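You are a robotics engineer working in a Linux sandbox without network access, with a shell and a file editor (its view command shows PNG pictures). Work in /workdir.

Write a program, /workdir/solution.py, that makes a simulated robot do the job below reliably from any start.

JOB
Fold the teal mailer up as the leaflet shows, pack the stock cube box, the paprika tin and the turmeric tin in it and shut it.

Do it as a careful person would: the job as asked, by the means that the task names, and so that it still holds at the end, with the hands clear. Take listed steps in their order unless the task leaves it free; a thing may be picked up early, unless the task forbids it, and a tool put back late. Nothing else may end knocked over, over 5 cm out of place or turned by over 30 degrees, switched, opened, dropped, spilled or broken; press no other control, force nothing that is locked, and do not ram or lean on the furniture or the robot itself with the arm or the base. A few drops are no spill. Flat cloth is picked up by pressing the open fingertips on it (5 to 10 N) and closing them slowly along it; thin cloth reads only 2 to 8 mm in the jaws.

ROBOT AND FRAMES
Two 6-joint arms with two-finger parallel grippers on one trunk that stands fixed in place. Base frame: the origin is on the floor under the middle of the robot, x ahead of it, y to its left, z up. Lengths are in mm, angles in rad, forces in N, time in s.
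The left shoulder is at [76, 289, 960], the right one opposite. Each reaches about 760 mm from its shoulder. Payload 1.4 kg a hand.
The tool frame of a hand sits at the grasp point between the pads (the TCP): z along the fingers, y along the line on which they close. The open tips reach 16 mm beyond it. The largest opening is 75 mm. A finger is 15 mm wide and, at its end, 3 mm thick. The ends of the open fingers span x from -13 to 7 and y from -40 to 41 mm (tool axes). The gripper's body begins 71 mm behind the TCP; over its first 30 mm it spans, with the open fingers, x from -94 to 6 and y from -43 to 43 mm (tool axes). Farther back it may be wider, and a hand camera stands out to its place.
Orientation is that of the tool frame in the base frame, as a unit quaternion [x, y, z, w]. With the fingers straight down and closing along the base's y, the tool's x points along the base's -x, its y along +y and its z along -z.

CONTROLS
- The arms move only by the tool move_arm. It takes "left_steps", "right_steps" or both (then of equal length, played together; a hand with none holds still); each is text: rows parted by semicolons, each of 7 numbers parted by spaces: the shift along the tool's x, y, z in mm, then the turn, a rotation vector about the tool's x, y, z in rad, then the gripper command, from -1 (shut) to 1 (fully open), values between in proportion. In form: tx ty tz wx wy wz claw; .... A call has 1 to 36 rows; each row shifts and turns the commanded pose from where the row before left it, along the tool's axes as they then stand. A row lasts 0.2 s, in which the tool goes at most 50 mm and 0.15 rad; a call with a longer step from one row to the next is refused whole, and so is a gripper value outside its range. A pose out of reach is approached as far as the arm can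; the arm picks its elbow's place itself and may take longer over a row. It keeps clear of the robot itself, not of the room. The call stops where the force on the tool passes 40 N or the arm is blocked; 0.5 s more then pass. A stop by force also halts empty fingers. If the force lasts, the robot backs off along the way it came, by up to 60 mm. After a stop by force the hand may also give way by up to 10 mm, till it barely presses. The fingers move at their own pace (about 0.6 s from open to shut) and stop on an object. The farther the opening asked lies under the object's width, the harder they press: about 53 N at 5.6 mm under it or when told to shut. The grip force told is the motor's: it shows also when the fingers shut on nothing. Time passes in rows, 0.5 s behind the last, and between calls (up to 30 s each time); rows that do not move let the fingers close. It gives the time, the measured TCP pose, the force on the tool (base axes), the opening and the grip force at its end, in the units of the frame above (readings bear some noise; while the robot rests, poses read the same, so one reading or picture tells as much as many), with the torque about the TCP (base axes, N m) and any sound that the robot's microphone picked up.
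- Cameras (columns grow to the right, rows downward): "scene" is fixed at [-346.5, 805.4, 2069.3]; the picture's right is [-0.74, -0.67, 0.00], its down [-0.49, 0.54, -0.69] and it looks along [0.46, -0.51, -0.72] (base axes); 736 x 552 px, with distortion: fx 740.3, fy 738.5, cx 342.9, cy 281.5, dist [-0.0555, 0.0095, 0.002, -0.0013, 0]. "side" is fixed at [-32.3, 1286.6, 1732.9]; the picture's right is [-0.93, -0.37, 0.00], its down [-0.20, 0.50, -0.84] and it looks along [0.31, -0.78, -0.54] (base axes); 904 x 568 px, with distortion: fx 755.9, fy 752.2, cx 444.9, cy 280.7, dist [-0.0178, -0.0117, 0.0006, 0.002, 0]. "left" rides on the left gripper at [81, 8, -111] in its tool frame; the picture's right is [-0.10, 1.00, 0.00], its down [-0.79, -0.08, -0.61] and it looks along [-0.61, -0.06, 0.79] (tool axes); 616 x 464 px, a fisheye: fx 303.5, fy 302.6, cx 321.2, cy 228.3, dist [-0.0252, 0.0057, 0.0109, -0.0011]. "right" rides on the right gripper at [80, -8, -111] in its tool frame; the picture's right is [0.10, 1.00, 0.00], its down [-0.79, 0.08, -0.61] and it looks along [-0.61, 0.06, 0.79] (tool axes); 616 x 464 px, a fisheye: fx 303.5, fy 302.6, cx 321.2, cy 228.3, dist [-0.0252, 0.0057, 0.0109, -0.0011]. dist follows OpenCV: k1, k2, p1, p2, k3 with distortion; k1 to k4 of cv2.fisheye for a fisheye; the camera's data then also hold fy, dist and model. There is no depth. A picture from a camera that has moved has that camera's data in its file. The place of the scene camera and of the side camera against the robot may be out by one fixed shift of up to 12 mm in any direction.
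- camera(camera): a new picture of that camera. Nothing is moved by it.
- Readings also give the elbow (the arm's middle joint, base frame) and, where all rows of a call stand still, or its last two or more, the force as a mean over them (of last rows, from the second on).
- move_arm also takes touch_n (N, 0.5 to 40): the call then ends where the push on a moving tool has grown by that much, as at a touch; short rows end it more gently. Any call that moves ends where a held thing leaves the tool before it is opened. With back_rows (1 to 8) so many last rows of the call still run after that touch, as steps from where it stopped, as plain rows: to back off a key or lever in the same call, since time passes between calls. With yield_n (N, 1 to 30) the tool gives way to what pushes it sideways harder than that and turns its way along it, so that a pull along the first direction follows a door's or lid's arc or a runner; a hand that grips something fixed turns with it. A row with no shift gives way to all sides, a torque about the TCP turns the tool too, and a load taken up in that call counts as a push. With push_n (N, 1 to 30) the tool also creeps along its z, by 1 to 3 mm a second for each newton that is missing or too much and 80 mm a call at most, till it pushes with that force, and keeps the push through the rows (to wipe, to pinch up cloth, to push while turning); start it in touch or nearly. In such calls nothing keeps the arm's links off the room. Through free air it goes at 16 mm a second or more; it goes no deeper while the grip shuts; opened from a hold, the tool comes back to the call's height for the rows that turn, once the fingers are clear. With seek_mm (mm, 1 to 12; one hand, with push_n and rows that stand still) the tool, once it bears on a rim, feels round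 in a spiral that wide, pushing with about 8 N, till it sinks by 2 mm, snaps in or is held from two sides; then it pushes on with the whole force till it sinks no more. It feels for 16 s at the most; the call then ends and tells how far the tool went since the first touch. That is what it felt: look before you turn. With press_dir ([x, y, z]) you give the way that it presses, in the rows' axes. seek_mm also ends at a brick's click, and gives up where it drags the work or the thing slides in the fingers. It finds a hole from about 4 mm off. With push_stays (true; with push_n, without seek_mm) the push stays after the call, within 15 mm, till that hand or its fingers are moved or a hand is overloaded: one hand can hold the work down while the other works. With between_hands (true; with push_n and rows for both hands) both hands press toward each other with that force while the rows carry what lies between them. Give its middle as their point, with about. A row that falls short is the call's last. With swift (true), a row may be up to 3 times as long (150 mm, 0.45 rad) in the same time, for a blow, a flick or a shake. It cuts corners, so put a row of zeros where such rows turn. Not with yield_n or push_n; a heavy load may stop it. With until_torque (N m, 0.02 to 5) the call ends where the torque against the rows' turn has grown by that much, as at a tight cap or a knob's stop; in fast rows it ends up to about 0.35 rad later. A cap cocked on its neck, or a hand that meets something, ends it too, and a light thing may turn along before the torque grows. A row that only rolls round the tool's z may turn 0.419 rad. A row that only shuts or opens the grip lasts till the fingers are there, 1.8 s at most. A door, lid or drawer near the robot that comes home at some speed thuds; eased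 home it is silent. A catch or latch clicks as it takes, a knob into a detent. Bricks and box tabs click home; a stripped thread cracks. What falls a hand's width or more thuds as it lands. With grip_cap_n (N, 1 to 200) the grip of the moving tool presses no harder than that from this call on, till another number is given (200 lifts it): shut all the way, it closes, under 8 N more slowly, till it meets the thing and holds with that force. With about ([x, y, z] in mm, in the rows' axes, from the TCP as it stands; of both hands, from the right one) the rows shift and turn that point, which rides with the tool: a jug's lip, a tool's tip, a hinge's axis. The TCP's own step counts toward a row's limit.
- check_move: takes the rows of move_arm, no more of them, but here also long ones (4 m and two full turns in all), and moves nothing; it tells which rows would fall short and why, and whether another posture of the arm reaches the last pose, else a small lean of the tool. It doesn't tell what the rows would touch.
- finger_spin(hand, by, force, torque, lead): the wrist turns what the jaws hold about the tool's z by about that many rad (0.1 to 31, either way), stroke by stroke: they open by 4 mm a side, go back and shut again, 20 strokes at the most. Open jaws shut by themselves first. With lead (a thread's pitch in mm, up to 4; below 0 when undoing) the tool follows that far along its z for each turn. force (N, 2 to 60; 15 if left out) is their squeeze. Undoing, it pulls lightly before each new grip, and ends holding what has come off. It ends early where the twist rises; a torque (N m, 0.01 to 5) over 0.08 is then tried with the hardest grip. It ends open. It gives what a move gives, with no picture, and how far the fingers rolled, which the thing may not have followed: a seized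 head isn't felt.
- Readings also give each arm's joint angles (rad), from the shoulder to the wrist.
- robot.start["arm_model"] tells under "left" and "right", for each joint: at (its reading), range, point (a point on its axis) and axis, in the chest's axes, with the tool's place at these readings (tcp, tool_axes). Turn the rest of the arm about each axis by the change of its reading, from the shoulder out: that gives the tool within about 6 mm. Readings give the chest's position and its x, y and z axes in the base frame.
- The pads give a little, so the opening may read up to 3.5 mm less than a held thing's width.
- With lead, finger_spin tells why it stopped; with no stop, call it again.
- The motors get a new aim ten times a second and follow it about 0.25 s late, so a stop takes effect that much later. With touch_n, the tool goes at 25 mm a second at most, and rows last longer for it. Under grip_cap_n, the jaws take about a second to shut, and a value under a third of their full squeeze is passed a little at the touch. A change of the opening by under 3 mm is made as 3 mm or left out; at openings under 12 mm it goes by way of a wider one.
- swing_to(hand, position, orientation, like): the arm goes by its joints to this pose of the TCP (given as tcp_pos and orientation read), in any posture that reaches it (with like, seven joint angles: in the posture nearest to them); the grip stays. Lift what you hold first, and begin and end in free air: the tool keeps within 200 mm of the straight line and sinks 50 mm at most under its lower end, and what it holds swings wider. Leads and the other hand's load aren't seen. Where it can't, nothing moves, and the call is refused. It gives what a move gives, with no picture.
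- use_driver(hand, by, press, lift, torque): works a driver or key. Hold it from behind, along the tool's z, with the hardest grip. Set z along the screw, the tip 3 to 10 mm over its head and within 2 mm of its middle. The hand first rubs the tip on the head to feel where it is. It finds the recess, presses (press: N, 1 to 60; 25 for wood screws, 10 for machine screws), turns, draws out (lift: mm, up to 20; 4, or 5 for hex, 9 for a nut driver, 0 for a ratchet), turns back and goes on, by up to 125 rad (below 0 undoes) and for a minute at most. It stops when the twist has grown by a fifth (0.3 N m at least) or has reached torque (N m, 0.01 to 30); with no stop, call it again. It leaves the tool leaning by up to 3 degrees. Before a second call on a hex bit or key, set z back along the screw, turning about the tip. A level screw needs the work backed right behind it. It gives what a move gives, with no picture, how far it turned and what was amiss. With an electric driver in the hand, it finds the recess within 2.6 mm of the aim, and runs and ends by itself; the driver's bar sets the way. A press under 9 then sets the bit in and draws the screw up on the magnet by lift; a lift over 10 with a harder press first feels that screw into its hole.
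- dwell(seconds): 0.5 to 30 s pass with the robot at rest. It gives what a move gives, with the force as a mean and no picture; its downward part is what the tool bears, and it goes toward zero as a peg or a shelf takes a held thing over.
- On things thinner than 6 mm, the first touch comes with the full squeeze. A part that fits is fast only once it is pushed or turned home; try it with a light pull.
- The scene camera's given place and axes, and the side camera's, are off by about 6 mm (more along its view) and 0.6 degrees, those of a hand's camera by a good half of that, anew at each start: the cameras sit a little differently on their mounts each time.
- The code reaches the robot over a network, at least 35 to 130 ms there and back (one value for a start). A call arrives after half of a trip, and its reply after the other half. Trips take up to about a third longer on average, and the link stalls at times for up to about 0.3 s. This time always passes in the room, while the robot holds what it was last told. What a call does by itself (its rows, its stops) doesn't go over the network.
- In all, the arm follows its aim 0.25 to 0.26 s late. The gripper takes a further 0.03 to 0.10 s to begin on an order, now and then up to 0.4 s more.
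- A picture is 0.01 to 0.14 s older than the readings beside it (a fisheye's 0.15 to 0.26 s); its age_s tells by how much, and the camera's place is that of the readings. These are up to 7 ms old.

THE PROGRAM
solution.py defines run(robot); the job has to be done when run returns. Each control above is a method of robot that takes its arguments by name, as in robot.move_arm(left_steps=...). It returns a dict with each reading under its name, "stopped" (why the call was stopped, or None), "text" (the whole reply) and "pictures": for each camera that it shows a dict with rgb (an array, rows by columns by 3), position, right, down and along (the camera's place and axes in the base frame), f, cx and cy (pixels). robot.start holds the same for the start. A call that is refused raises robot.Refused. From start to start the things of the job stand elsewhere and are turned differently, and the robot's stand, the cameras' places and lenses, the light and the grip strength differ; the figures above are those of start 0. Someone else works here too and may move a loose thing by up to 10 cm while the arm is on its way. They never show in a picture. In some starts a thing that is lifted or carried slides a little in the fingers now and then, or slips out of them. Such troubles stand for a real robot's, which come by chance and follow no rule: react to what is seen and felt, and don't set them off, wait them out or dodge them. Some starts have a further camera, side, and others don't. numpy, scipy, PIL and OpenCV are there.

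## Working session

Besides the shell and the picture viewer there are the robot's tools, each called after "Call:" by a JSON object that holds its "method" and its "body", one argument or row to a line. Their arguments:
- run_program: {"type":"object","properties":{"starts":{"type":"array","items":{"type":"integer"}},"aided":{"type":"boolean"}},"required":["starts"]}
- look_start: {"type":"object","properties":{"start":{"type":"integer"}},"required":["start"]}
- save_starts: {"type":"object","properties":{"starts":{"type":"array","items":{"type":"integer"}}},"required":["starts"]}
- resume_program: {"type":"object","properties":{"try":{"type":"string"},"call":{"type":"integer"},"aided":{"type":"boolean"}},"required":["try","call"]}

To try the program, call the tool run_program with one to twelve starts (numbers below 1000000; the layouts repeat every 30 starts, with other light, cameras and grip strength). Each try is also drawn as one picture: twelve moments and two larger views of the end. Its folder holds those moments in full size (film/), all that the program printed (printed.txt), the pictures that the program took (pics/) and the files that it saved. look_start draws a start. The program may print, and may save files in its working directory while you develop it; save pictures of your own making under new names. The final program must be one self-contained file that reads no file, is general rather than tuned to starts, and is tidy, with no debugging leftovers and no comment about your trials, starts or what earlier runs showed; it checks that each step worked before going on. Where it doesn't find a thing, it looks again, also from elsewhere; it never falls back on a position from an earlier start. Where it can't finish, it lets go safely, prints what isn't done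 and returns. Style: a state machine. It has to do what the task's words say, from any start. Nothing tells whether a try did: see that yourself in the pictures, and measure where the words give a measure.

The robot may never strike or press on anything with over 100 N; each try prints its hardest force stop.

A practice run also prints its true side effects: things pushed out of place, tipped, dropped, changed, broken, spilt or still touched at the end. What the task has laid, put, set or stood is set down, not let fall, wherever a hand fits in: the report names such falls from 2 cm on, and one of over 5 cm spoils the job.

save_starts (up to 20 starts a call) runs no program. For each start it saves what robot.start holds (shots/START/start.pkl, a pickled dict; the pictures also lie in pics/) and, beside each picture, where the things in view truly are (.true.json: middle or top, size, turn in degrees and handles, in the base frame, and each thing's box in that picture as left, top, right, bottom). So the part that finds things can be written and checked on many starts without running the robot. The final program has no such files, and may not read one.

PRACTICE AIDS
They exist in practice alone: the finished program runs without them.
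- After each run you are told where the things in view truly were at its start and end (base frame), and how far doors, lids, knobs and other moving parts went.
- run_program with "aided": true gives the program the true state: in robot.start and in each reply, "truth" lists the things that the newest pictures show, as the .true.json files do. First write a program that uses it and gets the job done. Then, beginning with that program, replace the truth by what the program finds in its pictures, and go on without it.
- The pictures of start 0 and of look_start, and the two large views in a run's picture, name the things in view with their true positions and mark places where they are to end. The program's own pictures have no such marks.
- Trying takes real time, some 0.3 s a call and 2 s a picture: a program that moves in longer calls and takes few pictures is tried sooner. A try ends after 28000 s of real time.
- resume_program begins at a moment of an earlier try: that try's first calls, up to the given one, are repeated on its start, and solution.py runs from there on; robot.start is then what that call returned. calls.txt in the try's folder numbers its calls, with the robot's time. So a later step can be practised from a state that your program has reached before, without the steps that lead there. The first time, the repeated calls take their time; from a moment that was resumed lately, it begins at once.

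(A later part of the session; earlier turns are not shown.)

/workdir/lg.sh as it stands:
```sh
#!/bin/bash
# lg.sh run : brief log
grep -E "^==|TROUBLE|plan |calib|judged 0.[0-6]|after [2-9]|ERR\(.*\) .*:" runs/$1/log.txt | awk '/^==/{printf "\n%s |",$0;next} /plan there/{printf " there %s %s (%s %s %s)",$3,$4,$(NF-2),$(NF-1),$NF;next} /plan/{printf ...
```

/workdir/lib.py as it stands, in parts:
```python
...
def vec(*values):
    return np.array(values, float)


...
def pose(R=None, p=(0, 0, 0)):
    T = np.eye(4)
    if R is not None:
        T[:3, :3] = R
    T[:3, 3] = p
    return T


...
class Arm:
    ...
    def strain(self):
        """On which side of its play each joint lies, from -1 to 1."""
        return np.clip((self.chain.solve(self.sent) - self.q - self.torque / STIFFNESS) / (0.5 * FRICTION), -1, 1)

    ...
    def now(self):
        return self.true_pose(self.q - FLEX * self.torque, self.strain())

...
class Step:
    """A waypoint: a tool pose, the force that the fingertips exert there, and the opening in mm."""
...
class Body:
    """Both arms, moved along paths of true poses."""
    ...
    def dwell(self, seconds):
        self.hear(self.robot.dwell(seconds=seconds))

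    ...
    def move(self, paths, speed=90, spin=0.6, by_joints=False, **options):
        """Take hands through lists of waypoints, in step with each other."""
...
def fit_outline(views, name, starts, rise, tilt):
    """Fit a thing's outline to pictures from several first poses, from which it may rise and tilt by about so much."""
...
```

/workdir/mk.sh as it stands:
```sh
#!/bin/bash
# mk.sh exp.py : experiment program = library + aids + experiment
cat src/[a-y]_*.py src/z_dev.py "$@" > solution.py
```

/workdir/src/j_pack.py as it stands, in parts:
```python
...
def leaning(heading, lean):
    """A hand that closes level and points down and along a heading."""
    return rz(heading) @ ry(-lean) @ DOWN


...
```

Call:
{"method": "run_program", "body": {
  "starts": [219,221,227,231],
  "aided": true
}}

```text
start 219: the program ran to its end; ended at 1562 s after 789 calls; force stops 0; side effects: none; picture: runs/104_start219/film.png
truly, at the start (base frame, mm): teal mailer middle [472.0, 160.0, 741.0], turned -84.0 degrees; stock cube box middle [548.0, -142.0, 762.0], turned 93.0 degrees; teal mailer inside top [476.0, 160.0, 743.0], turned -84.0 degrees; paprika tin middle [633.0, -138.0, 762.0], turned 93.0 degrees; turmeric tin middle [718.0, -133.0, 762.0], turned 93.0 degrees; teal mailer front wall middle [385.0, 151.0, 741.0], turned to 0.0 degrees (shut 90.0, open 0.0); teal mailer right inner wall middle [493.0, -31.0, 741.0], turned to 0.0 degrees (shut 90.0, open 0.0); teal mailer left front ear middle [374.0, 271.0, 741.0], turned to -0.0 degrees (shut 90.0, open 0.0); teal mailer right front ear middle [399.0, 30.0, 741.0], turned to -0.0 degrees (shut 90.0, open 0.0); teal mailer right wall top middle [489.0, 1.0, 741.0], turned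 to 0.0 degrees (shut 90.0, open 0.0); teal mailer right outer wall middle [486.0, 33.0, 741.0], turned to -0.0 degrees (shut 90.0, open 0.0); teal mailer left outer wall middle [459.0, 287.0, 741.0], turned to -0.0 degrees (shut 90.0, open 0.0); teal mailer left wall top middle [456.0, 319.0, 741.0], turned to 0.0 degrees (shut 90.0, open 0.0); goods board middle [633.0, -138.0, 746.0], turned 93.0 degrees; teal mailer left inner wall middle [452.0, 351.0, 741.0], turned to 0.0 degrees (shut 90.0, open 0.0); teal mailer back wall middle [560.0, 169.0, 741.0], turned to -0.0 degrees (shut 90.0, open 0.0)
truly, at the end (base frame, mm): teal mailer middle [428.0, 57.0, 741.0], turned -83.0 degrees; stock cube box middle [455.0, 56.0, 753.0], turned 96.0 degrees; teal mailer inside top [432.0, 57.0, 743.0], turned -83.0 degrees; paprika tin middle [399.0, 77.0, 753.0], turned 83.0 degrees; turmeric tin middle [718.0, -133.0, 762.0], turned 93.0 degrees; teal mailer tuck flap middle [462.0, 61.0, 924.0], turned to 66.0 degrees (shut 90.0, open 0.0); teal mailer left lid wing middle [455.0, 144.0, 858.0], turned to 100.3 degrees (shut 90.0, open 0.0); teal mailer right lid wing middle [474.0, -21.0, 858.0], turned to 102.6 degrees (shut 90.0, open 0.0); teal mailer lid middle [486.0, 63.0, 857.0], turned to 0.1 degrees (shut 90.0, open 0.0); teal mailer right wall top middle [439.0, -38.0, 800.0], turned to 81.8 degrees (shut 90.0, open 0.0); teal mailer left wall top middle [417.0, 151.0, 800.0], turned to 81.2 degrees (shut 90.0, open 0.0); teal mailer right inner wall middle [439.0, -34.0, 772.0], turned to 97.4 degrees (shut 90.0, open 0.0); teal mailer left inner wall middle [418.0, 148.0, 772.0], turned to 98.0 degrees (shut 90.0, open 0.0); teal mailer right outer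 wall middle [439.0, -41.0, 771.0], turned to 89.6 degrees (shut 90.0, open 0.0); teal mailer left outer wall middle [417.0, 155.0, 771.0], turned to 89.6 degrees (shut 90.0, open 0.0); teal mailer front wall middle [369.0, 50.0, 770.0], turned to 89.3 degrees (shut 90.0, open 0.0)
truly, parts that move: teal mailer front wall turns from 90 (shut) to 0 (open) degrees: 0 at the start, 0 to 156 on the way, 89.3 at the end; teal mailer right inner wall turns from 90 (shut) to 0 (open) degrees: 0 at the start, -0.8 to 110.3 on the way, 97.4 at the end; teal mailer left front ear turns from 90 (shut) to 0 (open) degrees: -0 at the start, -57.1 to 144.5 on the way, 89.5 at the end; teal mailer right front ear turns from 90 (shut) to 0 (open) degrees: -0 at the start, -57.1 to 148 on the way, 89.5 at the end; teal mailer right wall top turns from 90 (shut) to 0 (open) degrees: 0 at the start, -0.8 to 98.2 on the way, 81.8 at the end; teal mailer right outer wall turns from 90 (shut) to 0 (open) degrees: -0 at the start, -0 to 90.5 on the way, 89.6 at the end; teal mailer left outer wall turns from 90 (shut) to 0 (open) degrees: -0 at the start, -0 to 90.4 on the way, 89.6 at the end; teal mailer left wall top turns from 90 (shut) to 0 (open) degrees: 0 at the start, 0 to 99.4 on the way, 81.2 at the end
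Once more: lift the left wing.
Trouble (pack the turmeric tin): the right hand cannot reach [ 727. -147.  829.].
Once more: pack the turmeric tin.
Once more: pack the turmeric tin.
Trouble (pack the turmeric tin): the turmeric tin is not under the hand.
Once more: pack the turmeric tin.
Trouble (pack the turmeric tin): the turmeric tin has moved.
Once more: pack the turmeric tin.
Trouble (pack the turmeric tin): the right hand cannot reach [ 728. -147.  830.].
{'lift the left wing': 2, 'pack the turmeric tin': 4} shifts 4 mishaps 4 end at pack the turmeric tin (423.3,48.3,5.3) F=88 B=90 lid=1 flap=66 eLF=84 eRF=86 eLB=84 eRB=79 oL=89 oR=89 tL=79 tR=79 iL=101 iR=101 wL=100 wR=101

start 221: the program ran to its end; ended at 1621 s after 811 calls; force stops 0; side effects: none; picture: runs/104_start221/film.png
truly, at the start (base frame, mm): teal mailer middle [364.0, 84.0, 741.0], turned -96.0 degrees; stock cube box middle [683.0, -249.0, 762.0], turned -71.0 degrees; teal mailer inside top [368.0, 84.0, 743.0], turned -96.0 degrees; paprika tin middle [603.0, -277.0, 762.0], turned -71.0 degrees; turmeric tin middle [523.0, -305.0, 762.0], turned -71.0 degrees; teal mailer front wall middle [277.0, 93.0, 741.0], turned to 0.0 degrees (shut 90.0, open 0.0); teal mailer right front ear middle [265.0, -27.0, 741.0], turned to -0.0 degrees (shut 90.0, open 0.0); teal mailer right outer wall middle [351.0, -43.0, 741.0], turned to -0.0 degrees (shut 90.0, open 0.0); teal mailer left front ear middle [290.0, 214.0, 741.0], turned to -0.0 degrees (shut 90.0, open 0.0); teal mailer right wall top middle [347.0, -75.0, 741.0], turned to 0.0 degrees (shut 90.0, open 0.0); teal mailer right inner wall middle [344.0, -107.0, 741.0], turned to 0.0 degrees (shut 90.0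, open 0.0); teal mailer back wall middle [452.0, 75.0, 741.0], turned to -0.0 degrees (shut 90.0, open 0.0); teal mailer left outer wall middle [377.0, 211.0, 741.0], turned to -0.0 degrees (shut 90.0, open 0.0); teal mailer right back ear middle [437.0, -45.0, 741.0], turned to 0.0 degrees (shut 90.0, open 0.0); teal mailer left wall top middle [381.0, 243.0, 741.0], turned to 0.0 degrees (shut 90.0, open 0.0); teal mailer left back ear middle [463.0, 195.0, 741.0], turned to 0.0 degrees (shut 90.0, open 0.0)
truly, at the end (base frame, mm): teal mailer left wall top middle [406.0, 148.0, 800.0], turned to 83.1 degrees (shut 90.0, open 0.0); teal mailer right wall top middle [426.0, -41.0, 800.0], turned to 84.1 degrees (shut 90.0, open 0.0); teal mailer lid middle [417.0, 54.0, 797.0], turned to 91.5 degrees (shut 90.0, open 0.0); teal mailer left lid wing middle [408.0, 137.0, 776.0], turned to 97.6 degrees (shut 90.0, open 0.0); teal mailer right lid wing middle [425.0, -28.0, 776.0], turned to 103.2 degrees (shut 90.0, open 0.0); teal mailer left inner wall middle [406.0, 145.0, 772.0], turned to 96.1 degrees (shut 90.0, open 0.0); teal mailer left outer wall middle [406.0, 152.0, 771.0], turned to 89.6 degrees (shut 90.0, open 0.0); teal mailer right inner wall middle [426.0, -37.0, 772.0], turned to 95.1 degrees (shut 90.0, open 0.0); teal mailer right outer wall middle [427.0, -44.0, 771.0], turned to 89.5 degrees (shut 90.0, open 0.0); teal mailer front wall middle [357.0, 47.0, 770.0], turned to 89.4 degrees (shut 90.0, open 0.0); teal mailer tuck flap middle [360.0, 48.0, 769.0], turned to 88.0 degrees (shut 90.0, open 0.0); teal mailer back wall middle [474.0, 60.0, 771.0], turned to 90.8 degrees (shut 90.0, open 0.0); goods board middle [603.0, -277.0, 746.0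], turned -71.0 degrees
truly, parts that move: teal mailer front wall turns from 90 (shut) to 0 (open) degrees: 0 at the start, 0 to 153.1 on the way, 89.4 at the end; teal mailer right front ear turns from 90 (shut) to 0 (open) degrees: -0 at the start, -47.1 to 145.6 on the way, 89.5 at the end; teal mailer right outer wall turns from 90 (shut) to 0 (open) degrees: -0 at the start, -0 to 90.5 on the way, 89.5 at the end; teal mailer left front ear turns from 90 (shut) to 0 (open) degrees: -0 at the start, -47.1 to 145.2 on the way, 89.5 at the end; teal mailer right wall top turns from 90 (shut) to 0 (open) degrees: 0 at the start, 0 to 97.9 on the way, 84.1 at the end; teal mailer right inner wall turns from 90 (shut) to 0 (open) degrees: 0 at the start, 0 to 105 on the way, 95.1 at the end; teal mailer back wall turns from 90 (shut) to 0 (open) degrees: -0 at the start, -0.1 to 155 on the way, 90.8 at the end; teal mailer left outer wall turns from 90 (shut) to 0 (open) degrees: -0 at the start, -0 to 90.4 on the way, 89.6 at the end
Trouble (pack the turmeric tin): the turmeric tin has moved.
Once more: pack the turmeric tin.
Once more: fold the right wing.
Once more: fold the right wing.
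Once more: fold the right wing.
Once more: fold the right wing.
Done: the mailer is folded, packed and shut.
{'fold the right wing': 2, 'pack the turmeric tin': 2} shifts 6 mishaps 1 end at None (414.6,55.5,6.2) F=88 B=91 lid=91 flap=85 eLF=85 eRF=85 eLB=82 eRB=83 oL=89 oR=89 tL=79 tR=79 iL=101 iR=101 wL=96 wR=74

start 227: the program ran to its end; ended at 227 s after 142 calls; force stops 0; side effects: none; picture: runs/104_start227/film.png
truly, at the start (base frame, mm): teal mailer middle [449.0, 5.0, 741.0], turned -86.0 degrees; stock cube box middle [659.0, -268.0, 762.0], turned -54.0 degrees; teal mailer inside top [453.0, 6.0, 743.0], turned -86.0 degrees; paprika tin middle [590.0, -317.0, 762.0], turned -54.0 degrees; turmeric tin middle [521.0, -366.0, 762.0], turned -54.0 degrees; teal mailer front wall middle [362.0, -1.0, 741.0], turned to -0.0 degrees (shut 90.0, open 0.0); teal mailer left front ear middle [355.0, 120.0, 741.0], turned to -0.0 degrees (shut 90.0, open 0.0); teal mailer right front ear middle [371.0, -121.0, 741.0], turned to -0.0 degrees (shut 90.0, open 0.0); teal mailer left outer wall middle [441.0, 132.0, 741.0], turned to -0.0 degrees (shut 90.0, open 0.0); teal mailer left wall top middle [438.0, 165.0, 741.0], turned to 0.0 degrees (shut 90.0, open 0.0); teal mailer right outer wall middle [458.0, -122.0, 741.0], turned to -0.0 degrees (shut 90.0, open 0.0); teal mailer right inner wall middle [462.0, -186.0, 741.0], turned to 0.0 degrees (shut 90.0, open 0.0); teal mailer left inner wall middle [436.0, 196.0, 741.0], turned to 0.0 degrees (shut 90.0, open 0.0); teal mailer right wall top middle [460.0, -154.0, 741.0], turned to 0.0 degrees (shut 90.0, open 0.0); teal mailer back wall middle [537.0, 11.0, 741.0],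 turned to -0.0 degrees (shut 90.0, open 0.0); teal mailer left back ear middle [528.0, 132.0, 741.0], turned to 0.0 degrees (shut 90.0, open 0.0)
truly, at the end (base frame, mm): teal mailer middle [459.0, 6.0, 742.0], turned -90.0 degrees; stock cube box middle [659.0, -268.0, 762.0], turned -54.0 degrees; teal mailer inside top [463.0, 6.0, 743.0], turned -90.0 degrees; paprika tin middle [590.0, -317.0, 762.0], turned -54.0 degrees; turmeric tin middle [521.0, -366.0, 762.0], turned -54.0 degrees; teal mailer right front ear middle [372.0, -115.0, 742.0], turned to 0.0 degrees (shut 90.0, open 0.0); teal mailer left front ear middle [372.0, 127.0, 742.0], turned to 0.1 degrees (shut 90.0, open 0.0); teal mailer right outer wall middle [459.0, -121.0, 742.0], turned to -0.0 degrees (shut 90.0, open 0.0); teal mailer left outer wall middle [459.0, 134.0, 742.0], turned to 0.0 degrees (shut 90.0, open 0.0); teal mailer right wall top middle [459.0, -154.0, 741.0], turned to 0.0 degrees (shut 90.0, open 0.0); teal mailer front wall middle [371.0, 6.0, 742.0], turned to 0.0 degrees (shut 90.0, open 0.0); teal mailer left wall top middle [459.0, 166.0, 742.0], turned to 0.0 degrees (shut 90.0, open 0.0); teal mailer right inner wall middle [459.0, -185.0, 742.0], turned to 0.0 degrees (shut 90.0, open 0.0); teal mailer left inner wall middle [459.0, 198.0, 742.0], turned to 0.0 degrees (shut 90.0, open 0.0); teal mailer right back ear middle [546.0, -115.0, 742.0], turned to 0.0 degrees (shut 90.0, open 0.0); teal mailer left back ear middle [546.0, 127.0, 742.0], turned to 0.2 degrees (shut 90.0, open 0.0)
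truly, parts that move: teal mailer front wall turns from 90 (shut) to 0 (open) degrees: -0 at the start, -0 to -0 on the way, 0 at the end; teal mailer left front ear turns from 90 (shut) to 0 (open) degrees: -0 at the start, -0 to 0.1 on the way, 0.1 at the end; teal mailer right front ear turns from 90 (shut) to 0 (open) degrees: -0 at the start, -0 to -0 on the way, 0 at the end; teal mailer left outer wall turns from 90 (shut) to 0 (open) degrees: -0 at the start, -0 to 0.1 on the way, 0 at the end; teal mailer left wall top turns from 90 (shut) to 0 (open) degrees: 0 at the start, 0 to 0 on the way, 0 at the end; teal mailer right outer wall turns from 90 (shut) to 0 (open) degrees: -0 at the start, -0 to -0 on the way, -0 at the end; teal mailer right inner wall turns from 90 (shut) to 0 (open) degrees: 0 at the start, 0 to 0 on the way, 0 at the end; teal mailer left inner wall turns from 90 (shut) to 0 (open) degrees: 0 at the start, 0 to 0 on the way, 0 at the end
Once more: lift the left wing.
Once more: lift the left wing.
Once more: lift the left wing.
{'lift the left wing': 4} shifts 0 mishaps 0 end at lift the left wing (458.5,13.8,0.8) F=1 lid=1 flap=-2 eLB=1 eRB=2 oR=1 wL=-1

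start 231: the program ran to its end; ended at 2172 s after 1093 calls; force stops 0; side effects: none; picture: runs/104_start231/film.png
truly, at the start (base frame, mm): teal mailer middle [476.0, 171.0, 741.0], turned -129.0 degrees; stock cube box middle [455.0, -136.0, 762.0], turned 81.0 degrees; teal mailer inside top [479.0, 169.0, 743.0], turned -129.0 degrees; paprika tin middle [539.0, -150.0, 762.0], turned 81.0 degrees; turmeric tin middle [623.0, -163.0, 762.0], turned 81.0 degrees; teal mailer right front ear middle [332.0, 132.0, 741.0], turned to -0.0 degrees (shut 90.0, open 0.0); teal mailer front wall middle [408.0, 227.0, 741.0], turned to 0.0 degrees (shut 90.0, open 0.0); teal mailer right outer wall middle [395.0, 72.0, 741.0], turned to -0.0 degrees (shut 90.0, open 0.0); teal mailer right wall top middle [375.0, 47.0, 741.0], turned to 0.0 degrees (shut 90.0, open 0.0); teal mailer right inner wall middle [355.0, 23.0, 741.0], turned to 0.0 degrees (shut 90.0, open 0.0); teal mailer right back ear middle [467.0, 23.0, 741.0], turned to 0.0 degrees (shut 90.0, open 0.0); teal mailer back wall middle [544.0, 116.0, 741.0], turned to -0.0 degrees (shut 90.0, open 0.0); teal mailer left front ear middle [485.0, 320.0, 741.0], turned to -0.0 degrees (shut 90.0, open 0.0); teal mailer left outer wall middle [556.0, 270.0, 741.0], turned to -0.0 degrees (shut 90.0, open 0.0); teal mailer left wall top middle [577.0, 295.0, 741.0], turned to 0.0 degrees (shut 90.0, open 0.0); teal mailer left back ear middle [619.0, 211.0, 741.0], turned to 0.0 degrees (shut 90.0, open 0.0)
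truly, at the end (base frame, mm): teal mailer middle [419.0, 46.0, 741.0], turned -90.0 degrees; teal mailer right wall top middle [419.0, -49.0, 800.0], turned to 82.2 degrees (shut 90.0, open 0.0); teal mailer left wall top middle [419.0, 142.0, 800.0], turned to 81.7 degrees (shut 90.0, open 0.0); teal mailer lid middle [420.0, 46.0, 797.0], turned to 91.5 degrees (shut 90.0, open 0.0); teal mailer right lid wing middle [420.0, -36.0, 776.0], turned to 103.1 degrees (shut 90.0, open 0.0); teal mailer right inner wall middle [419.0, -45.0, 772.0], turned to 97.0 degrees (shut 90.0, open 0.0); teal mailer right outer wall middle [419.0, -52.0, 771.0], turned to 89.6 degrees (shut 90.0, open 0.0); teal mailer left lid wing middle [419.0, 128.0, 776.0], turned to 103.2 degrees (shut 90.0, open 0.0); teal mailer front wall middle [360.0, 46.0, 770.0], turned to 89.4 degrees (shut 90.0, open 0.0); teal mailer tuck flap middle [363.0, 46.0, 769.0], turned to 88.1 degrees (shut 90.0, open 0.0); teal mailer left inner wall middle [419.0, 138.0, 772.0], turned to 97.5 degrees (shut 90.0, open 0.0); teal mailer left outer wall middle [419.0, 145.0, 771.0], turned to 89.6 degrees (shut 90.0, open 0.0); teal mailer back wall middle [478.0, 46.0, 771.0], turned to 90.8 degrees (shut 90.0, open 0.0); goods board middle [539.0, -150.0, 746.0], turned 81.0 degrees
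truly, parts that move: teal mailer right front ear turns from 90 (shut) to 0 (open) degrees: -0 at the start, -55.5 to 148.6 on the way, 89.5 at the end; teal mailer front wall turns from 90 (shut) to 0 (open) degrees: 0 at the start, 0 to 155.5 on the way, 89.4 at the end; teal mailer right outer wall turns from 90 (shut) to 0 (open) degrees: -0 at the start, -0 to 90.5 on the way, 89.6 at the end; teal mailer right wall top turns from 90 (shut) to 0 (open) degrees: 0 at the start, 0 to 98.1 on the way, 82.2 at the end; teal mailer right inner wall turns from 90 (shut) to 0 (open) degrees: 0 at the start, 0 to 110 on the way, 97 at the end; teal mailer right back ear turns from 90 (shut) to 0 (open) degrees: 0 at the start, -31.1 to 141.4 on the way, 89.5 at the end; teal mailer back wall turns from 90 (shut) to 0 (open) degrees: -0 at the start, -0.1 to 155.4 on the way, 90.8 at the end; teal mailer left front ear turns from 90 (shut) to 0 (open) degrees: -0 at the start, -55.5 to 148.8 on the way, 89.5 at the end
Once more: lift the left wing.
Trouble (raise the back wall): the fingers did not shut on the card.
Once more: lift the left wing.
Once more: raise the back wall.
Once more: fold the right wing.
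Once more: fold the right wing.
Once more: fold the left wing.
Once more: fold the left wing.
Once more: fold the left wing.
Once more: fold the left wing.
Done: the mailer is folded, packed and shut.
{'lift the left wing': 3, 'raise the back wall': 2, 'fold the right wing': 2, 'fold the left wing': 2} shifts 15 mishaps 1 end at None (416.7,57.5,1.7) F=88 B=91 lid=92 flap=84 eLF=87 eRF=87 eLB=85 eRB=82 oL=89 oR=89 tL=79 tR=79 iL=101 iR=101 wL=73 wR=73
```

```bash
cd /workdir; sed -n '/== pack the turm/,$p' runs/104_start219/log.txt | cut -c1-220 | grep -v "judged\|SEEN"; echo; sed -n '/== lift the left/,$p' runs/104_start227/log.txt | cut -c1-220
```

```text
== pack the turmeric tin [715] t1398 real2885
  plan 10.9 m-0.5 45 -10 42 1 0 0 1
  plan there 7.1 m0.3 45 -10 49 1 0 -1 5 427 36 4
  room
  hover
  sighted 1.00 [11.3 -0.4 -4.6]
  aim [0 2.3 -12.3]
  sighted 0.63 [11.2 3.8 13.2]
  aim [22.6 0.1 2.8]
  TROUBLE the right hand cannot reach [727 -147 829]
== pack the turmeric tin [729] t1427 real2927
  plan 12.2 m-3.6 45 -6 45 2 -1 10 2
  plan there 6.0 m0.2 45 -10 51 1 0 1 1 426 50 5
  plan 0.1 m10.2 22 13 0 0
  confirmed 0.69 [0.4 -0.5 0 ]
  took w2.5 M(421,68,742,1)
  carried M(426,60,742,6) flap=65
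== pack the turmeric tin [746] t1470 real2994
  plan 8.2 m-0.3 45 -10 49 1 0 1 -0
  plan there 5.9 m0.6 45 -10 49 1 0 0 0 428 22 2
  room
  hover
  sighted 1.00 [12.3 -1 -6.7]
  aim [2.3 4.9 -12.9]
  sighted 0.27 [15.9 4.6 13.4]
  TROUBLE the turmeric tin is not under the hand
== pack the turmeric tin [760] t1500 real3034
  plan 8.4 m-0.5 45 -10 48 1 0 1 1
  plan there 5.8 m1.0 45 -10 49 1 0 0 1 426 35 6
  room
  hover
  sighted 1.00 [12 -1.8 -6 ]
  aim [3.5 4.4 -12.9]
  sighted 0.63 [15 4.3 16.5]
  TROUBLE the turmeric tin has moved
== pack the turmeric tin [775] t1532 real3080
  plan 8.6 m-0.4 45 -10 49 1 0 1 2
  plan there 6.3 m0.7 45 -10 49 1 0 0 1 428 20 3
  room
  hover
  sighted 1.00 [10.6 0.2 -5.1]
  aim [-1 1.9 -12.7]
  sighted 0.83 [13.7 4 16 ]
  aim [19.3 1.1 2 ]
  TROUBLE the right hand cannot reach [728 -147 830]
== pack the turmeric tin [789] t1562 real3127

== lift the left wing [66] t99 real160
  plan 0.3 m6.5 108 41 30 186 32 5 12 91 -46 -19
  plan 4.5 m4.5 43
  confirmed 0.80 [1.6 -0.2 0.2]
  shut w55.4 M(451,6,742,4)
  lifted w38.2 M(453,7,742,3)
  judged 0.80 M(452,5,742,2)
  SEEN (451.3,12.3,2.9) F=1 lid=2 flap=-2 eLB=1 eRB=1 oR=1 wL=-1 ERR(0,0,-0) 
== lift the left wing [85] t131 real216
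  plan 0.3 m6.6 108 42 30 186 32 5 12 91 -46 -19
  plan 4.9 m4.5 44
  confirmed 0.81 [1.9 -0.5 0.2]
  shut w55.8 M(454,6,742,3)
  lifted w36.4 M(456,7,742,2)
  judged 0.80 M(454,6,742,2)
  SEEN (453.7,13.5,2.8) F=1 lid=1 flap=-2 eRB=1 oR=1 wL=-1 ERR(0,0,-0) 
== lift the left wing [104] t163 real290
  plan 0.3 m6.6 108 42 30 186 32 5 12 91 -46 -19
  plan 5.1 m3.6 44
  confirmed 0.81 [1 0.2 0.2]
  shut w55.4 M(456,8,742,2)
  lifted w36.4 M(458,7,742,1)
  judged 0.81 M(457,7,742,1)
  SEEN (456.9,15.1,2.3) lid=1 flap=-2 eRF=1 eRB=1 oR=1 wL=-1 ERR(0,1,-0) 
== lift the left wing [123] t195 real361
  plan 0.3 m6.6 108 42 30 186 32 5 12 91 -46 -19
  plan 5.5 m3.4 44
  confirmed 0.80 [0.8 -0.3 0.1]
  shut w55.1 M(459,8,742,2)
  lifted w36.7 M(461,8,742,1)
  judged 0.80 M(459,6,742,0)
  SEEN (458.5,13.8,0.8) F=1 lid=1 flap=-2 eLB=1 eRB=2 oR=1 wL=-1 ERR(0,0,-0) 
== lift the left wing [142] t227 real427
```

```bash
cd /workdir; sed -n '/== pack the/,/== tuck/p' runs/104_start221/log.txt | cut -c1-200 | grep -v "judged\| lag\["; ./lg.sh 104_start231 | tail -32
```

```text
== pack the turmeric tin [629] t1221 real2421
  plan 3.5 m1.9 33 0 47 0 0 -1 -0
  room
  hover
  sighted 0.94 [31.5 0 -4.8]
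  TROUBLE the turmeric tin has moved
  SEEN (445.1,58.7,1.2) F=88 B=90 lid=3 flap=64 eLF=85 eRF=85 eLB=82 eRB=83 oL=90 oR=89 tL=79 tR=79 iL=101 iR=101 wL=103 wR=102 ERR(0,-0,0) eLF:85/90 eRF:85/90 eLB:82/90 eRB:83/90 tL:79/83 tR:79/84 iL
== pack the turmeric tin [640] t1243 real2453
  plan 3.4 m2.0 33 0 47 0 0 -1 0
  room
  hover
  sighted 0.97 [1.9 -1.8 -3.9]
  aim [0.3 -1.4 -5.8]
  sighted 0.97 [0.4 -0.8 0.4]
  aim [1.9 -2.4 -0.2]
  down [1.7 -2.1 -0.5]
  shut w42.9
  lifted
  hauled
  confirmed 0.74 [0.6 1.4 -0.1]
  in wL=102
  put h-2.1 w42.9 M(445,57,1) F=89
  let go M(445,58,1) wL=98
  away M(444,58,1)
  SEEN (442.5,59.5,1.0) F=88 B=90 lid=3 flap=64 eLF=85 eRF=85 eLB=82 eRB=83 oL=90 oR=89 tL=79 tR=79 iL=101 iR=101 wL=97 wR=102 ERR(-0,-0,0) eLF:85/90 eRF:85/90 eLB:82/90 eRB:83/90 tL:79/83 tR:79/84 iL
== pack the paprika tin [664] t1287 real2514
  plan 4.1 m1.2 33 0 47 0 0 2 -0
  room
  hover
  sighted 0.95 [0.3 1.9 -4.7]
  aim [-0.9 -2.9 -3.1]
  down [0 -1.3 -0.8]
  shut w42.9
  lifted
  hauled
  confirmed 0.75 [0.9 -0.3 0.1]
  in M(445,57,1) wR=101
  put h-3.5 w42.9 M(443,58,1) wR=98
  let go M(443,62,-1) B=90 wR=88
  away M(441,61,0) wR=87
  SEEN (439.2,62.3,0.0) F=88 B=90 lid=2 flap=64 eLF=85 eRF=85 eLB=82 eRB=83 oL=90 oR=89 tL=79 tR=79 iL=101 iR=101 wL=98 wR=86 ERR(-0,-0,-0) eLF:85/90 eRF:85/90 eLB:82/90 eRB:83/90 tL:79/83 tR:79/84 iL
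== fold the right wing [685] t1328 real2590
  plan 110.2 m-8.9 47 -172 10 -5 30 -5 -34 2
  plan there 2.4 m6.1 47 -172 9 -7 30 0 -35 0 405 95 7
  plan 0.0 m10.8 22 13 0 0
  confirmed 0.65 [-1.4 2.2 0.2]
  took w2.3 M(441,61,742,0) flap=66
  carried M(418,95,746,7,t5) flap=61
  SEEN (413.7,97.3,7.0) F=88 B=90 lid=3 flap=59 eLF=85 eRF=85 eLB=82 eRB=83 oL=90 oR=89 tL=79 tR=79 iL=101 iR=101 wL=98 wR=86 ERR(-1,1,0) eLF:85/90 eRF:85/90 eLB:82/90 eRB:83/90 tL:79/83 tR:79/84 iL:1
== fold the right wing [701] t1372 real2675
  plan 105.7 m-9.0 47 -172 10 -5 30 -3 -35 1
  plan there 1.5 m7.5 47 -172 9 2 28 -2 -38 1 451 27 3
  plan 0.0 m10.6 25 14 0 0
  confirmed 0.67 [-1 1.3 0.1]
  took w2.3 M(415,94,742,7) flap=62
  carried M(450,27,742,3,t1) flap=60
  SEEN (449.6,27.9,3.4) F=88 B=90 lid=2 flap=60 eLF=85 eRF=85 eLB=82 eRB=83 oL=90 oR=89 tL=79 tR=79 iL=101 iR=101 wL=98 wR=86 ERR(-0,1,0) eLF:85/90 eRF:85/90 eLB:82/90 eRB:83/90 tL:79/83 tR:79/84 iL:1
== fold the right wing [716] t1414 real2755
  plan 24.7 m2.1 45 -173 9 -6 -1 4 -35 -10
  plan there 2.2 m5.6 47 -172 10 -5 28 -2 -35 1 415 60 2
  plan 0.1 m9.8 25 14 0 0
  confirmed 0.69 [-1.1 0.8 0 ]
  took w2.3 M(453,25,742,3)
  carried M(425,57,745,3,t3) flap=58
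  SEEN (422.4,59.8,2.7) F=88 B=90 lid=3 flap=57 eLF=85 eRF=85 eLB=82 eRB=83 oL=90 oR=89 tL=79 tR=79 iL=101 iR=101 wL=98 wR=86 ERR(-0,0,0) eLF:85/90 eRF:85/90 eLB:82/90 eRB:83/90 tL:79/83 tR:79/84 iL:1
== fold the right wing [731] t1454 real2818
  plan 31.4 m1.0 46 -169 7 13 54 -17 -41 -5
  confirmed 0.70 [-1.1 1.4 -0.1]
  entered 1.7 M(424,57,2)
  held M(424,58,2)
  SEEN (422.9,59.9,2.5) F=88 B=90 lid=3 flap=59 eLF=85 eRF=85 eLB=82 eRB=83 oL=90 oR=89 tL=79 tR=79 iL=101 iR=101 wL=98 wR=102 ERR(0,0,0) eLF:85/90 eRF:85/90 eLB:82/90 eRB:83/90 tL:79/83 tR:79/84 iL:1
== pack the stock cube box [757] t1515 real2921
  plan 1.1 m3.7 46 1 48 0 0 0
  room
  hover
  sighted 1.00 [-1.3 -2.4 -5.3]
  aim [-0.7 1.9 -1.9]
  sighted 1.00 [-0.6 -0.1 -0.3]
  aim [0.2 -1.3 0.8]
  sighted 1.00 [0.7 -1.6 1.1]
  aim [2.2 -1 1.4]
  down [-2.9 -0.3 -2.7]
  shut w67.5
  lifted
  hauled
  confirmed 0.76 [0.6 1.5 -0.1]
  in
  put h4.6 w67.1 M(425,58,2) wR=103
  let go
  away
  SEEN (424.0,58.9,2.5) F=88 B=90 lid=3 flap=59 eLF=85 eRF=85 eLB=82 eRB=83 oL=90 oR=89 tL=79 tR=79 iL=101 iR=101 wL=97 wR=102 ERR(0,-1,0) eLF:85/90 eRF:85/90 eLB:82/90 eRB:83/90 tL:79/83 tR:79/84 iL:
== tuck the flap in [782] t1562 real2987
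turn left back ear in [342] t625 | 24.5 m-3.6 there 5.7 m1.5 (386 162 -11) 0.4 m6.8
turn left back ear in [359] t676 | 3.7 m2.6
turn left front ear in [389] t731 | 3.8 m2.3
turn right back ear in [419] t782 | 5.0 m5.5
turn right front ear in [449] t836 | 4.5 m-0.4
crease right side [480] t894 | 105.5 m-10.7 there 0.9 m11.3 (399 181 9) 2.2 m2.3
crease right side [498] t937 | 0.3 m9.2
roll right side in [520] t983 | 16.6 m-1.1 there 4.8 m5.5 (420 186 21) 0.0 m19.7
roll right side in [538] t1028 | 1.7 m5.5 ERR(1,1,-0) eRB:82/90
flatten left wing [581] t1090 | 4.5 m4.6 ERR(-1,-0,-0) eRB:82/90
crease left side [607] t1137 | 604386.1 m-281.7 there 2.4 m-0.1 (413 78 -11) 0.1 m9.0 ERR(-1,0,0) eRB:82/90
crease left side [626] t1183 | 0.2 m10.2 ERR(-1,-0,0) eRB:82/90
roll left side in [648] t1233 | 7.2 m-0.7 there 2.0 m7.3 (427 74 -9) 0.0 m10.6 ERR(-1,1,0) eRB:82/90
roll left side in [665] t1281 | 3.5 m5.7 ERR(-1,0,-0) eLB:85/90 eRB:82/90
fold flap [708] t1343 | 0.4 m4.8 ERR(-1,1,0) eLB:85/90 eRB:82/90
fold right wing [745] t1410 | 6861.1 m-79.8 there 6.6 m-1.8 (393 87 5) 0.0 m19.6 ERR(-1,0,-0) eLB:85/90 eRB:82/90
fold right wing [762] t1460 | 2.7 m1.6 ERR(-0,-0,0) eLB:85/90 eRB:82/90
fold left wing [793] t1522 | 13.5 m1.2 there 15.6 m-0.2 (419 74 2) ERR(-1,1,0) eLB:85/90 eRB:82/90
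pack stock cube box [824] t1592 | 9.3 m-1.7 there 1.8 m2.0 (409 87 -10) 0.0 m10.7 ERR(-1,1,-0) eLB:85/90 eRB:82/90
pack stock cube box [841] t1632 | 1.6 m3.4 ERR(-1,1,-0) eLB:85/90 eRB:82/90
pack paprika tin [864] t1678 | 4.1 m0.2 ERR(-0,1,0) eLB:85/90 eRB:82/90
fold right wing [889] t1722 | 46552.2 m-122.7 there 1.6 m7.3 (408 79 5) 0.3 m7.5 ERR(-1,0,0) eLB:85/90 eRB:82/90
fold right wing [906] t1762 | 3.5 m4.1 ERR(-1,0,0) eLB:85/90 eRB:82/90
pack turmeric tin [934] t1822 | 7.9 m-0.3 there 5.3 m-0.2 (414 75 -0) ERR(-1,1,0) eLB:85/90 eRB:82/90
fold left wing [959] t1870 | 52.6 m-4.0 there 16.2 m0.6 (479 91 18) 0.1 m9.3 ERR(-1,0,-0) eLB:85/90 eRB:82/90
fold left wing [977] t1917 | 69.9 m-3.7 there 13.7 m0.9 (413 78 15) 0.2 m7.9 ERR(-1,0,0) eLB:85/90 eRB:82/90
fold left wing [996] t1964 | 26.7 m0.8 there 14.7 m1.1 (452 71 16) 0.1 m12.2 ERR(-1,-0,0) eLB:85/90 eRB:82/90
fold left wing [1015] t2011 | 29.2 m-0.3 ERR(-0,1,0) eLB:85/90 eRB:82/90
tuck flap in [1043] t2071 | 237.6 m-10.2 there 2.8 m5.8 (429 63 -4) 0.3 m12.8 ERR(-1,0,0) eLB:85/90 eRB:82/90
tuck flap in [1062] t2115 | 4.9 m5.2 ERR(-0,2,0) eLB:85/90 eRB:82/90 wL:73/103 wR:73/103
None [1093] t2172 |
```

```bash
cd /workdir; for f in $(ls -d runs/{8,9,10}*_start*/log.txt 2>/dev/null | sort -t/ -k2 -n); do awk -v r=$(dirname $f | cut -d/ -f2) '/^== lift the left/{on=1;t="";next} /^==/{on=0} on&&/plan/&&NF==4{t=$2" "$3" tilt "$4} on&&/shut w/{s=$2" "$3} on&&/lifted/{print r,t,s,$2,$3,$4,$5}' $f; done | tail -70; grep -n "LIMITS =" -A2 src/a_geom.py; grep -n "^PALM\|^FINGER\|^CAMERA\|^TIP" src/*.py
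```

```text
102_start122 0.3 m7.8 tilt 27 w56.0 M(441,200,742,11) w44.0 M(440,199,742,11) wL=44 
102_start124 2.0 m1.9 tilt 22 w54.9 M(449,248,742,-2) w36.0 wL=2  
102_start124 1.8 m2.1 tilt 22 w54.9 M(449,250,742,-1) w44.8 M(449,249,742,-1) wL=47 
102_start125 0.8 m9.7 tilt 34 w56.4 M(419,71,742,-9) w37.8 wL=7  
102_start125 0.8 m9.7 tilt 34 w55.4 M(420,73,742,-9) w44.0 M(420,72,742,-10) wL=52 
102_start128 0.0 m14.4 tilt 18 w57.0 M(377,188,742,-9) w35.5 M(376,187,742,-9) wL=11 
102_start129 0.9 m8.8 tilt 34 w55.4 M(474,163,742,7) w44.5 M(474,163,742,6) wL=45 
102_start132 0.3 m11.1 tilt 30 w57.4 M(425,97,742,-7) w43.7 M(425,96,742,-7) wL=43 
102_start138 1.1 m13.7 tilt 18 w55.4 M(375,208,742,-15) w36.7 M(375,207,742,-15) wL=6 
102_start138 0.4 m13.9 tilt 18 w54.2 M(376,209,742,-15) w45.1 wL=51  
102_start139 0.0 m13.6 tilt 18 w56.4 M(398,200,742,18) w44.7 M(397,199,742,17) wL=44 
102_start142 0.0 m11.4 tilt 18 w55.5 M(345,92,742,-18) w44.6 wL=44  
102_start148 15.4 m14.5 tilt 18 w56.1 M(334,173,742,6) w44.0 M(333,172,742,5) wL=45 
104_start219 2.4 m0.9 tilt 33 w57.5 M(474,162,742,7) w37.9 M(474,162,742,6) wL=2 
104_start219 2.4 m1.0 tilt 33 w55.3 M(475,164,742,7) w42.7 M(475,163,742,6) wL=44 
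104_start221 0.1 m8.2 tilt 20 w56.9 M(365,87,742,-6) w44.9 M(364,85,742,-6) wL=44 
104_start227 4.5 m4.5 tilt 43 w55.4 M(451,6,742,4) w38.2 M(453,7,742,3)  
104_start227 4.9 m4.5 tilt 44 w55.8 M(454,6,742,3) w36.4 M(456,7,742,2)  
104_start227 5.1 m3.6 tilt 44 w55.4 M(456,8,742,2) w36.4 M(458,7,742,1)  
104_start227 5.5 m3.4 tilt 44 w55.1 M(459,8,742,2) w36.7 M(461,8,742,1)  
104_start231 0.2 m7.8 tilt 23 w56.7 M(440,177,742,-11) w35.9 M(440,176,742,-11) wL=7 
104_start231 0.1 m8.6 tilt 24 w55.1 M(441,177,742,-11) w45.1 M(440,177,742,-11) wL=51 
104_start231 0.1 m8.6 tilt 24 w55.1 M(442,178,742,-11) w44.6 wL=56  
115:LIMITS = np.array([[-2.583, 3.019], [-1.536, 2.059], [0.42, 3.054],
116-                   [-1.536, 1.536], [0.035, 3.107], [-2.059, 2.059]])
117-FRICTION = np.radians([0.22, 0.72, 0.42, 0.30, 0.38, 0.32])
src/a_geom.py:114:TIP = vec(0, 0, 16)
src/b_cam.py:106:FINGER_EDGES = (((-6.2, 37.5, 14.6), (-32.1, 37.5, -21.4), 14, -1),
src/f_room.py:13:FINGERTIP = np.array(block((-5, 6), (0, 3), (16,)), float)
src/f_room.py:14:FINGER = np.vstack([FINGERTIP, block((-33, 6), (0, 10), (-21,)), block((-75, 6), (0, 26), (-62,)), block((-75, 6), (0, 26), (-71,))])
src/f_room.py:16:PALM = np.array(block((-94, -60, -27, 6), (-43, 0, 43), (-56, -101)), float)
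src/f_room.py:17:CAMERA = np.array(block((74, 102), (-20, 0, 20), (-95, -138)) + block((0,), (-8, 8), (-117, -130)), float)
src/f_room.py:19:FINGER_SKIN = np.vstack([FINGER[k:k + 4] + t * (FINGER[k + 4:k + 8] - FINGER[k:k + 4]) for k in (0, 4) for t in (0.25, 0.5, 0.75, 1)])
src/f_room.py:20:FINGER_BALLS = np.array([(4, 1, 18, 5), (5, 10, -21, 5), (-33, 10, -17, 5), (-4, 27, -62, 5),
```

```bash
cd /workdir; cat > x_far.py <<'EOF'
def run(robot):
    b=Body(robot);a=b['right'];name='turmeric tin';tin=vec(718,-133,762)
    def at(p,lean): return pose(leaning(14,lean),p)
    G=pose(p=tin)
    def look(tag):
        global G0
        v=b.look('right');s,T=fit_outline([v],name,[pose(p=tin+(x,0,z)) for x in(-10,10) for z in(-10,5,20,35)],20,3)
        print(tag,'q',np.round(a.q,2).tolist(),'strain',a.strain(),'tcp',a.now[:3,3],f'{s:.2f} err',T[:3,3]-tin,'F',a.force)
    b.move({'right':[Step(at((560,-170,900),45),width=68.0)]*2},speed=200,by_joints=True)
    b.move({'right':[at((700,-137,825),46)]*2},speed=170,by_joints=True);look('first')
    for x in (710,716,720,710,700):
        b.move({'right':[at((x,-137+(x-700)/4,820),46)]*2},speed=30);look(f'{x}');b.dwell(1.5);look(f'{x} later')
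EOF
./mk.sh x_far.py
```

```text
(no output)
```

Call:
{"method": "run_program", "body": {
  "starts": [219],
  "aided": true
}}

```text
start 219: the program crashed; ended at 10 s after 7 calls; force stops 1, the hardest at 40 N; side effects: none; picture: runs/105_start219/film.png
truly, at the start (base frame, mm): teal mailer middle [472.0, 160.0, 741.0], turned -84.0 degrees; stock cube box middle [548.0, -142.0, 762.0], turned 93.0 degrees; teal mailer inside top [476.0, 160.0, 743.0], turned -84.0 degrees; paprika tin middle [633.0, -138.0, 762.0], turned 93.0 degrees; turmeric tin middle [718.0, -133.0, 762.0], turned 93.0 degrees; teal mailer front wall middle [385.0, 151.0, 741.0], turned to 0.0 degrees (shut 90.0, open 0.0); teal mailer right inner wall middle [493.0, -31.0, 741.0], turned to 0.0 degrees (shut 90.0, open 0.0); teal mailer left front ear middle [374.0, 271.0, 741.0], turned to -0.0 degrees (shut 90.0, open 0.0); teal mailer right front ear middle [399.0, 30.0, 741.0], turned to -0.0 degrees (shut 90.0, open 0.0); teal mailer right wall top middle [489.0, 1.0, 741.0], turned to 0.0 degrees (shut 90.0, open 0.0); teal mailer right outer wall middle [486.0, 33.0, 741.0], turned to -0.0 degrees (shut 90.0, open 0.0); teal mailer left outer wall middle [459.0, 287.0, 741.0], turned to -0.0 degrees (shut 90.0, open 0.0); teal mailer left wall top middle [456.0, 319.0, 741.0], turned to 0.0 degrees (shut 90.0, open 0.0); goods board middle [633.0, -138.0, 746.0], turned 93.0 degrees; teal mailer left inner wall middle [452.0, 351.0, 741.0], turned to 0.0 degrees (shut 90.0, open 0.0); teal mailer back wall middle [560.0, 169.0, 741.0], turned to -0.0 degrees (shut 90.0, open 0.0)
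truly, at the end (base frame, mm): teal mailer middle [472.0, 160.0, 741.0], turned -84.0 degrees; stock cube box middle [548.0, -142.0, 762.0], turned 93.0 degrees; teal mailer inside top [476.0, 160.0, 743.0], turned -84.0 degrees; paprika tin middle [633.0, -138.0, 762.0], turned 93.0 degrees; turmeric tin middle [718.0, -133.0, 762.0], turned 93.0 degrees; goods board middle [633.0, -138.0, 746.0], turned 93.0 degrees; red lead middle [706.0, -360.0, 743.0]; teal mailer right lid wing middle [659.0, 71.0, 741.0], turned to 0.0 degrees (shut 90.0, open 0.0); teal mailer right inner wall middle [493.0, -31.0, 741.0], turned to 0.0 degrees (shut 90.0, open 0.0); teal mailer right back ear middle [571.0, 49.0, 741.0], turned to 0.0 degrees (shut 90.0, open 0.0); red plug middle [815.0, -323.0, 747.0], turned -90.0 degrees; teal mailer right wall top middle [489.0, 1.0, 741.0], turned to 0.0 degrees (shut 90.0, open 0.0); teal mailer right outer wall middle [486.0, 33.0, 741.0], turned to -0.0 degrees (shut 90.0, open 0.0); teal mailer front wall middle [385.0, 151.0, 741.0], turned to 0.0 degrees (shut 90.0, open 0.0); red plug middle [815.0, -398.0, 747.0], turned -90.0 degrees; teal mailer left front ear middle [374.0, 271.0, 741.0], turned to -0.0 degrees (shut 90.0, open 0.0)
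truly, parts that move: teal mailer front wall turns from 90 (shut) to 0 (open) degrees: 0 at the start, 0 to 0 on the way, 0 at the end; teal mailer right inner wall turns from 90 (shut) to 0 (open) degrees: 0 at the start, 0 to 0 on the way, 0 at the end; teal mailer left front ear turns from 90 (shut) to 0 (open) degrees: -0 at the start, -0 to -0 on the way, -0 at the end; teal mailer right front ear turns from 90 (shut) to 0 (open) degrees: -0 at the start, -0 to -0 on the way, -0 at the end; teal mailer right wall top turns from 90 (shut) to 0 (open) degrees: 0 at the start, 0 to 0 on the way, 0 at the end; teal mailer right outer wall turns from 90 (shut) to 0 (open) degrees: -0 at the start, -0 to -0 on the way, -0 at the end; teal mailer left outer wall turns from 90 (shut) to 0 (open) degrees: -0 at the start, -0 to -0 on the way, -0 at the end; teal mailer left wall top turns from 90 (shut) to 0 (open) degrees: 0 at the start, 0 to 0 on the way, 0 at the end
first q [0.25, 1.22, 0.71, 0.42, 1.57, 0.0] strain [-1.   0.8 -1.  -0.6 -1.  -0.6] tcp [ 696.8 -137.8  817.6] 1.00 err [17.6  6.6 19.9] F [-12.5  -4.1  -0.3]
710 q [0.25, 1.32, 0.49, 0.51, 1.57, 0.0] strain [-1.   1.   1.   0.2 -1.  -0.6] tcp [ 712.7 -133.   830.5] 0.21 err [-7.9 -7.6 47.7] F [-11.8  -3.2   0. ]
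710 later q [0.25, 1.35, 0.54, 0.53, 1.57, 0.0] strain [-1.  -1.  -1.  -1.  -1.  -0.6] tcp [ 694.9 -137.8  787.7] 0.92 err [26.5 11.  16.6] F [-7.5 -1.4 -1.9]
Traceback (most recent call last):
  File "solution.py", line 2675, in run
    b.move({'right':[at((x,-137+(x-700)/4,820),46)]*2},speed=30);look(f'{x}');b.dwell(1.5);look(f'{x} later')
    ~~~~~~^^^^^^^^^^^^^^^^^^^^^^^^^^^^^^^^^^^^^^^^^^^^^^^^^^^^^^
  File "solution.py", line 514, in move
    raise Trouble(f'the {hand} hand cannot reach {np.round(goal.T[:3, 3])}')
<run_path>.Trouble: the right hand cannot reach [ 716. -133.  820.]
```

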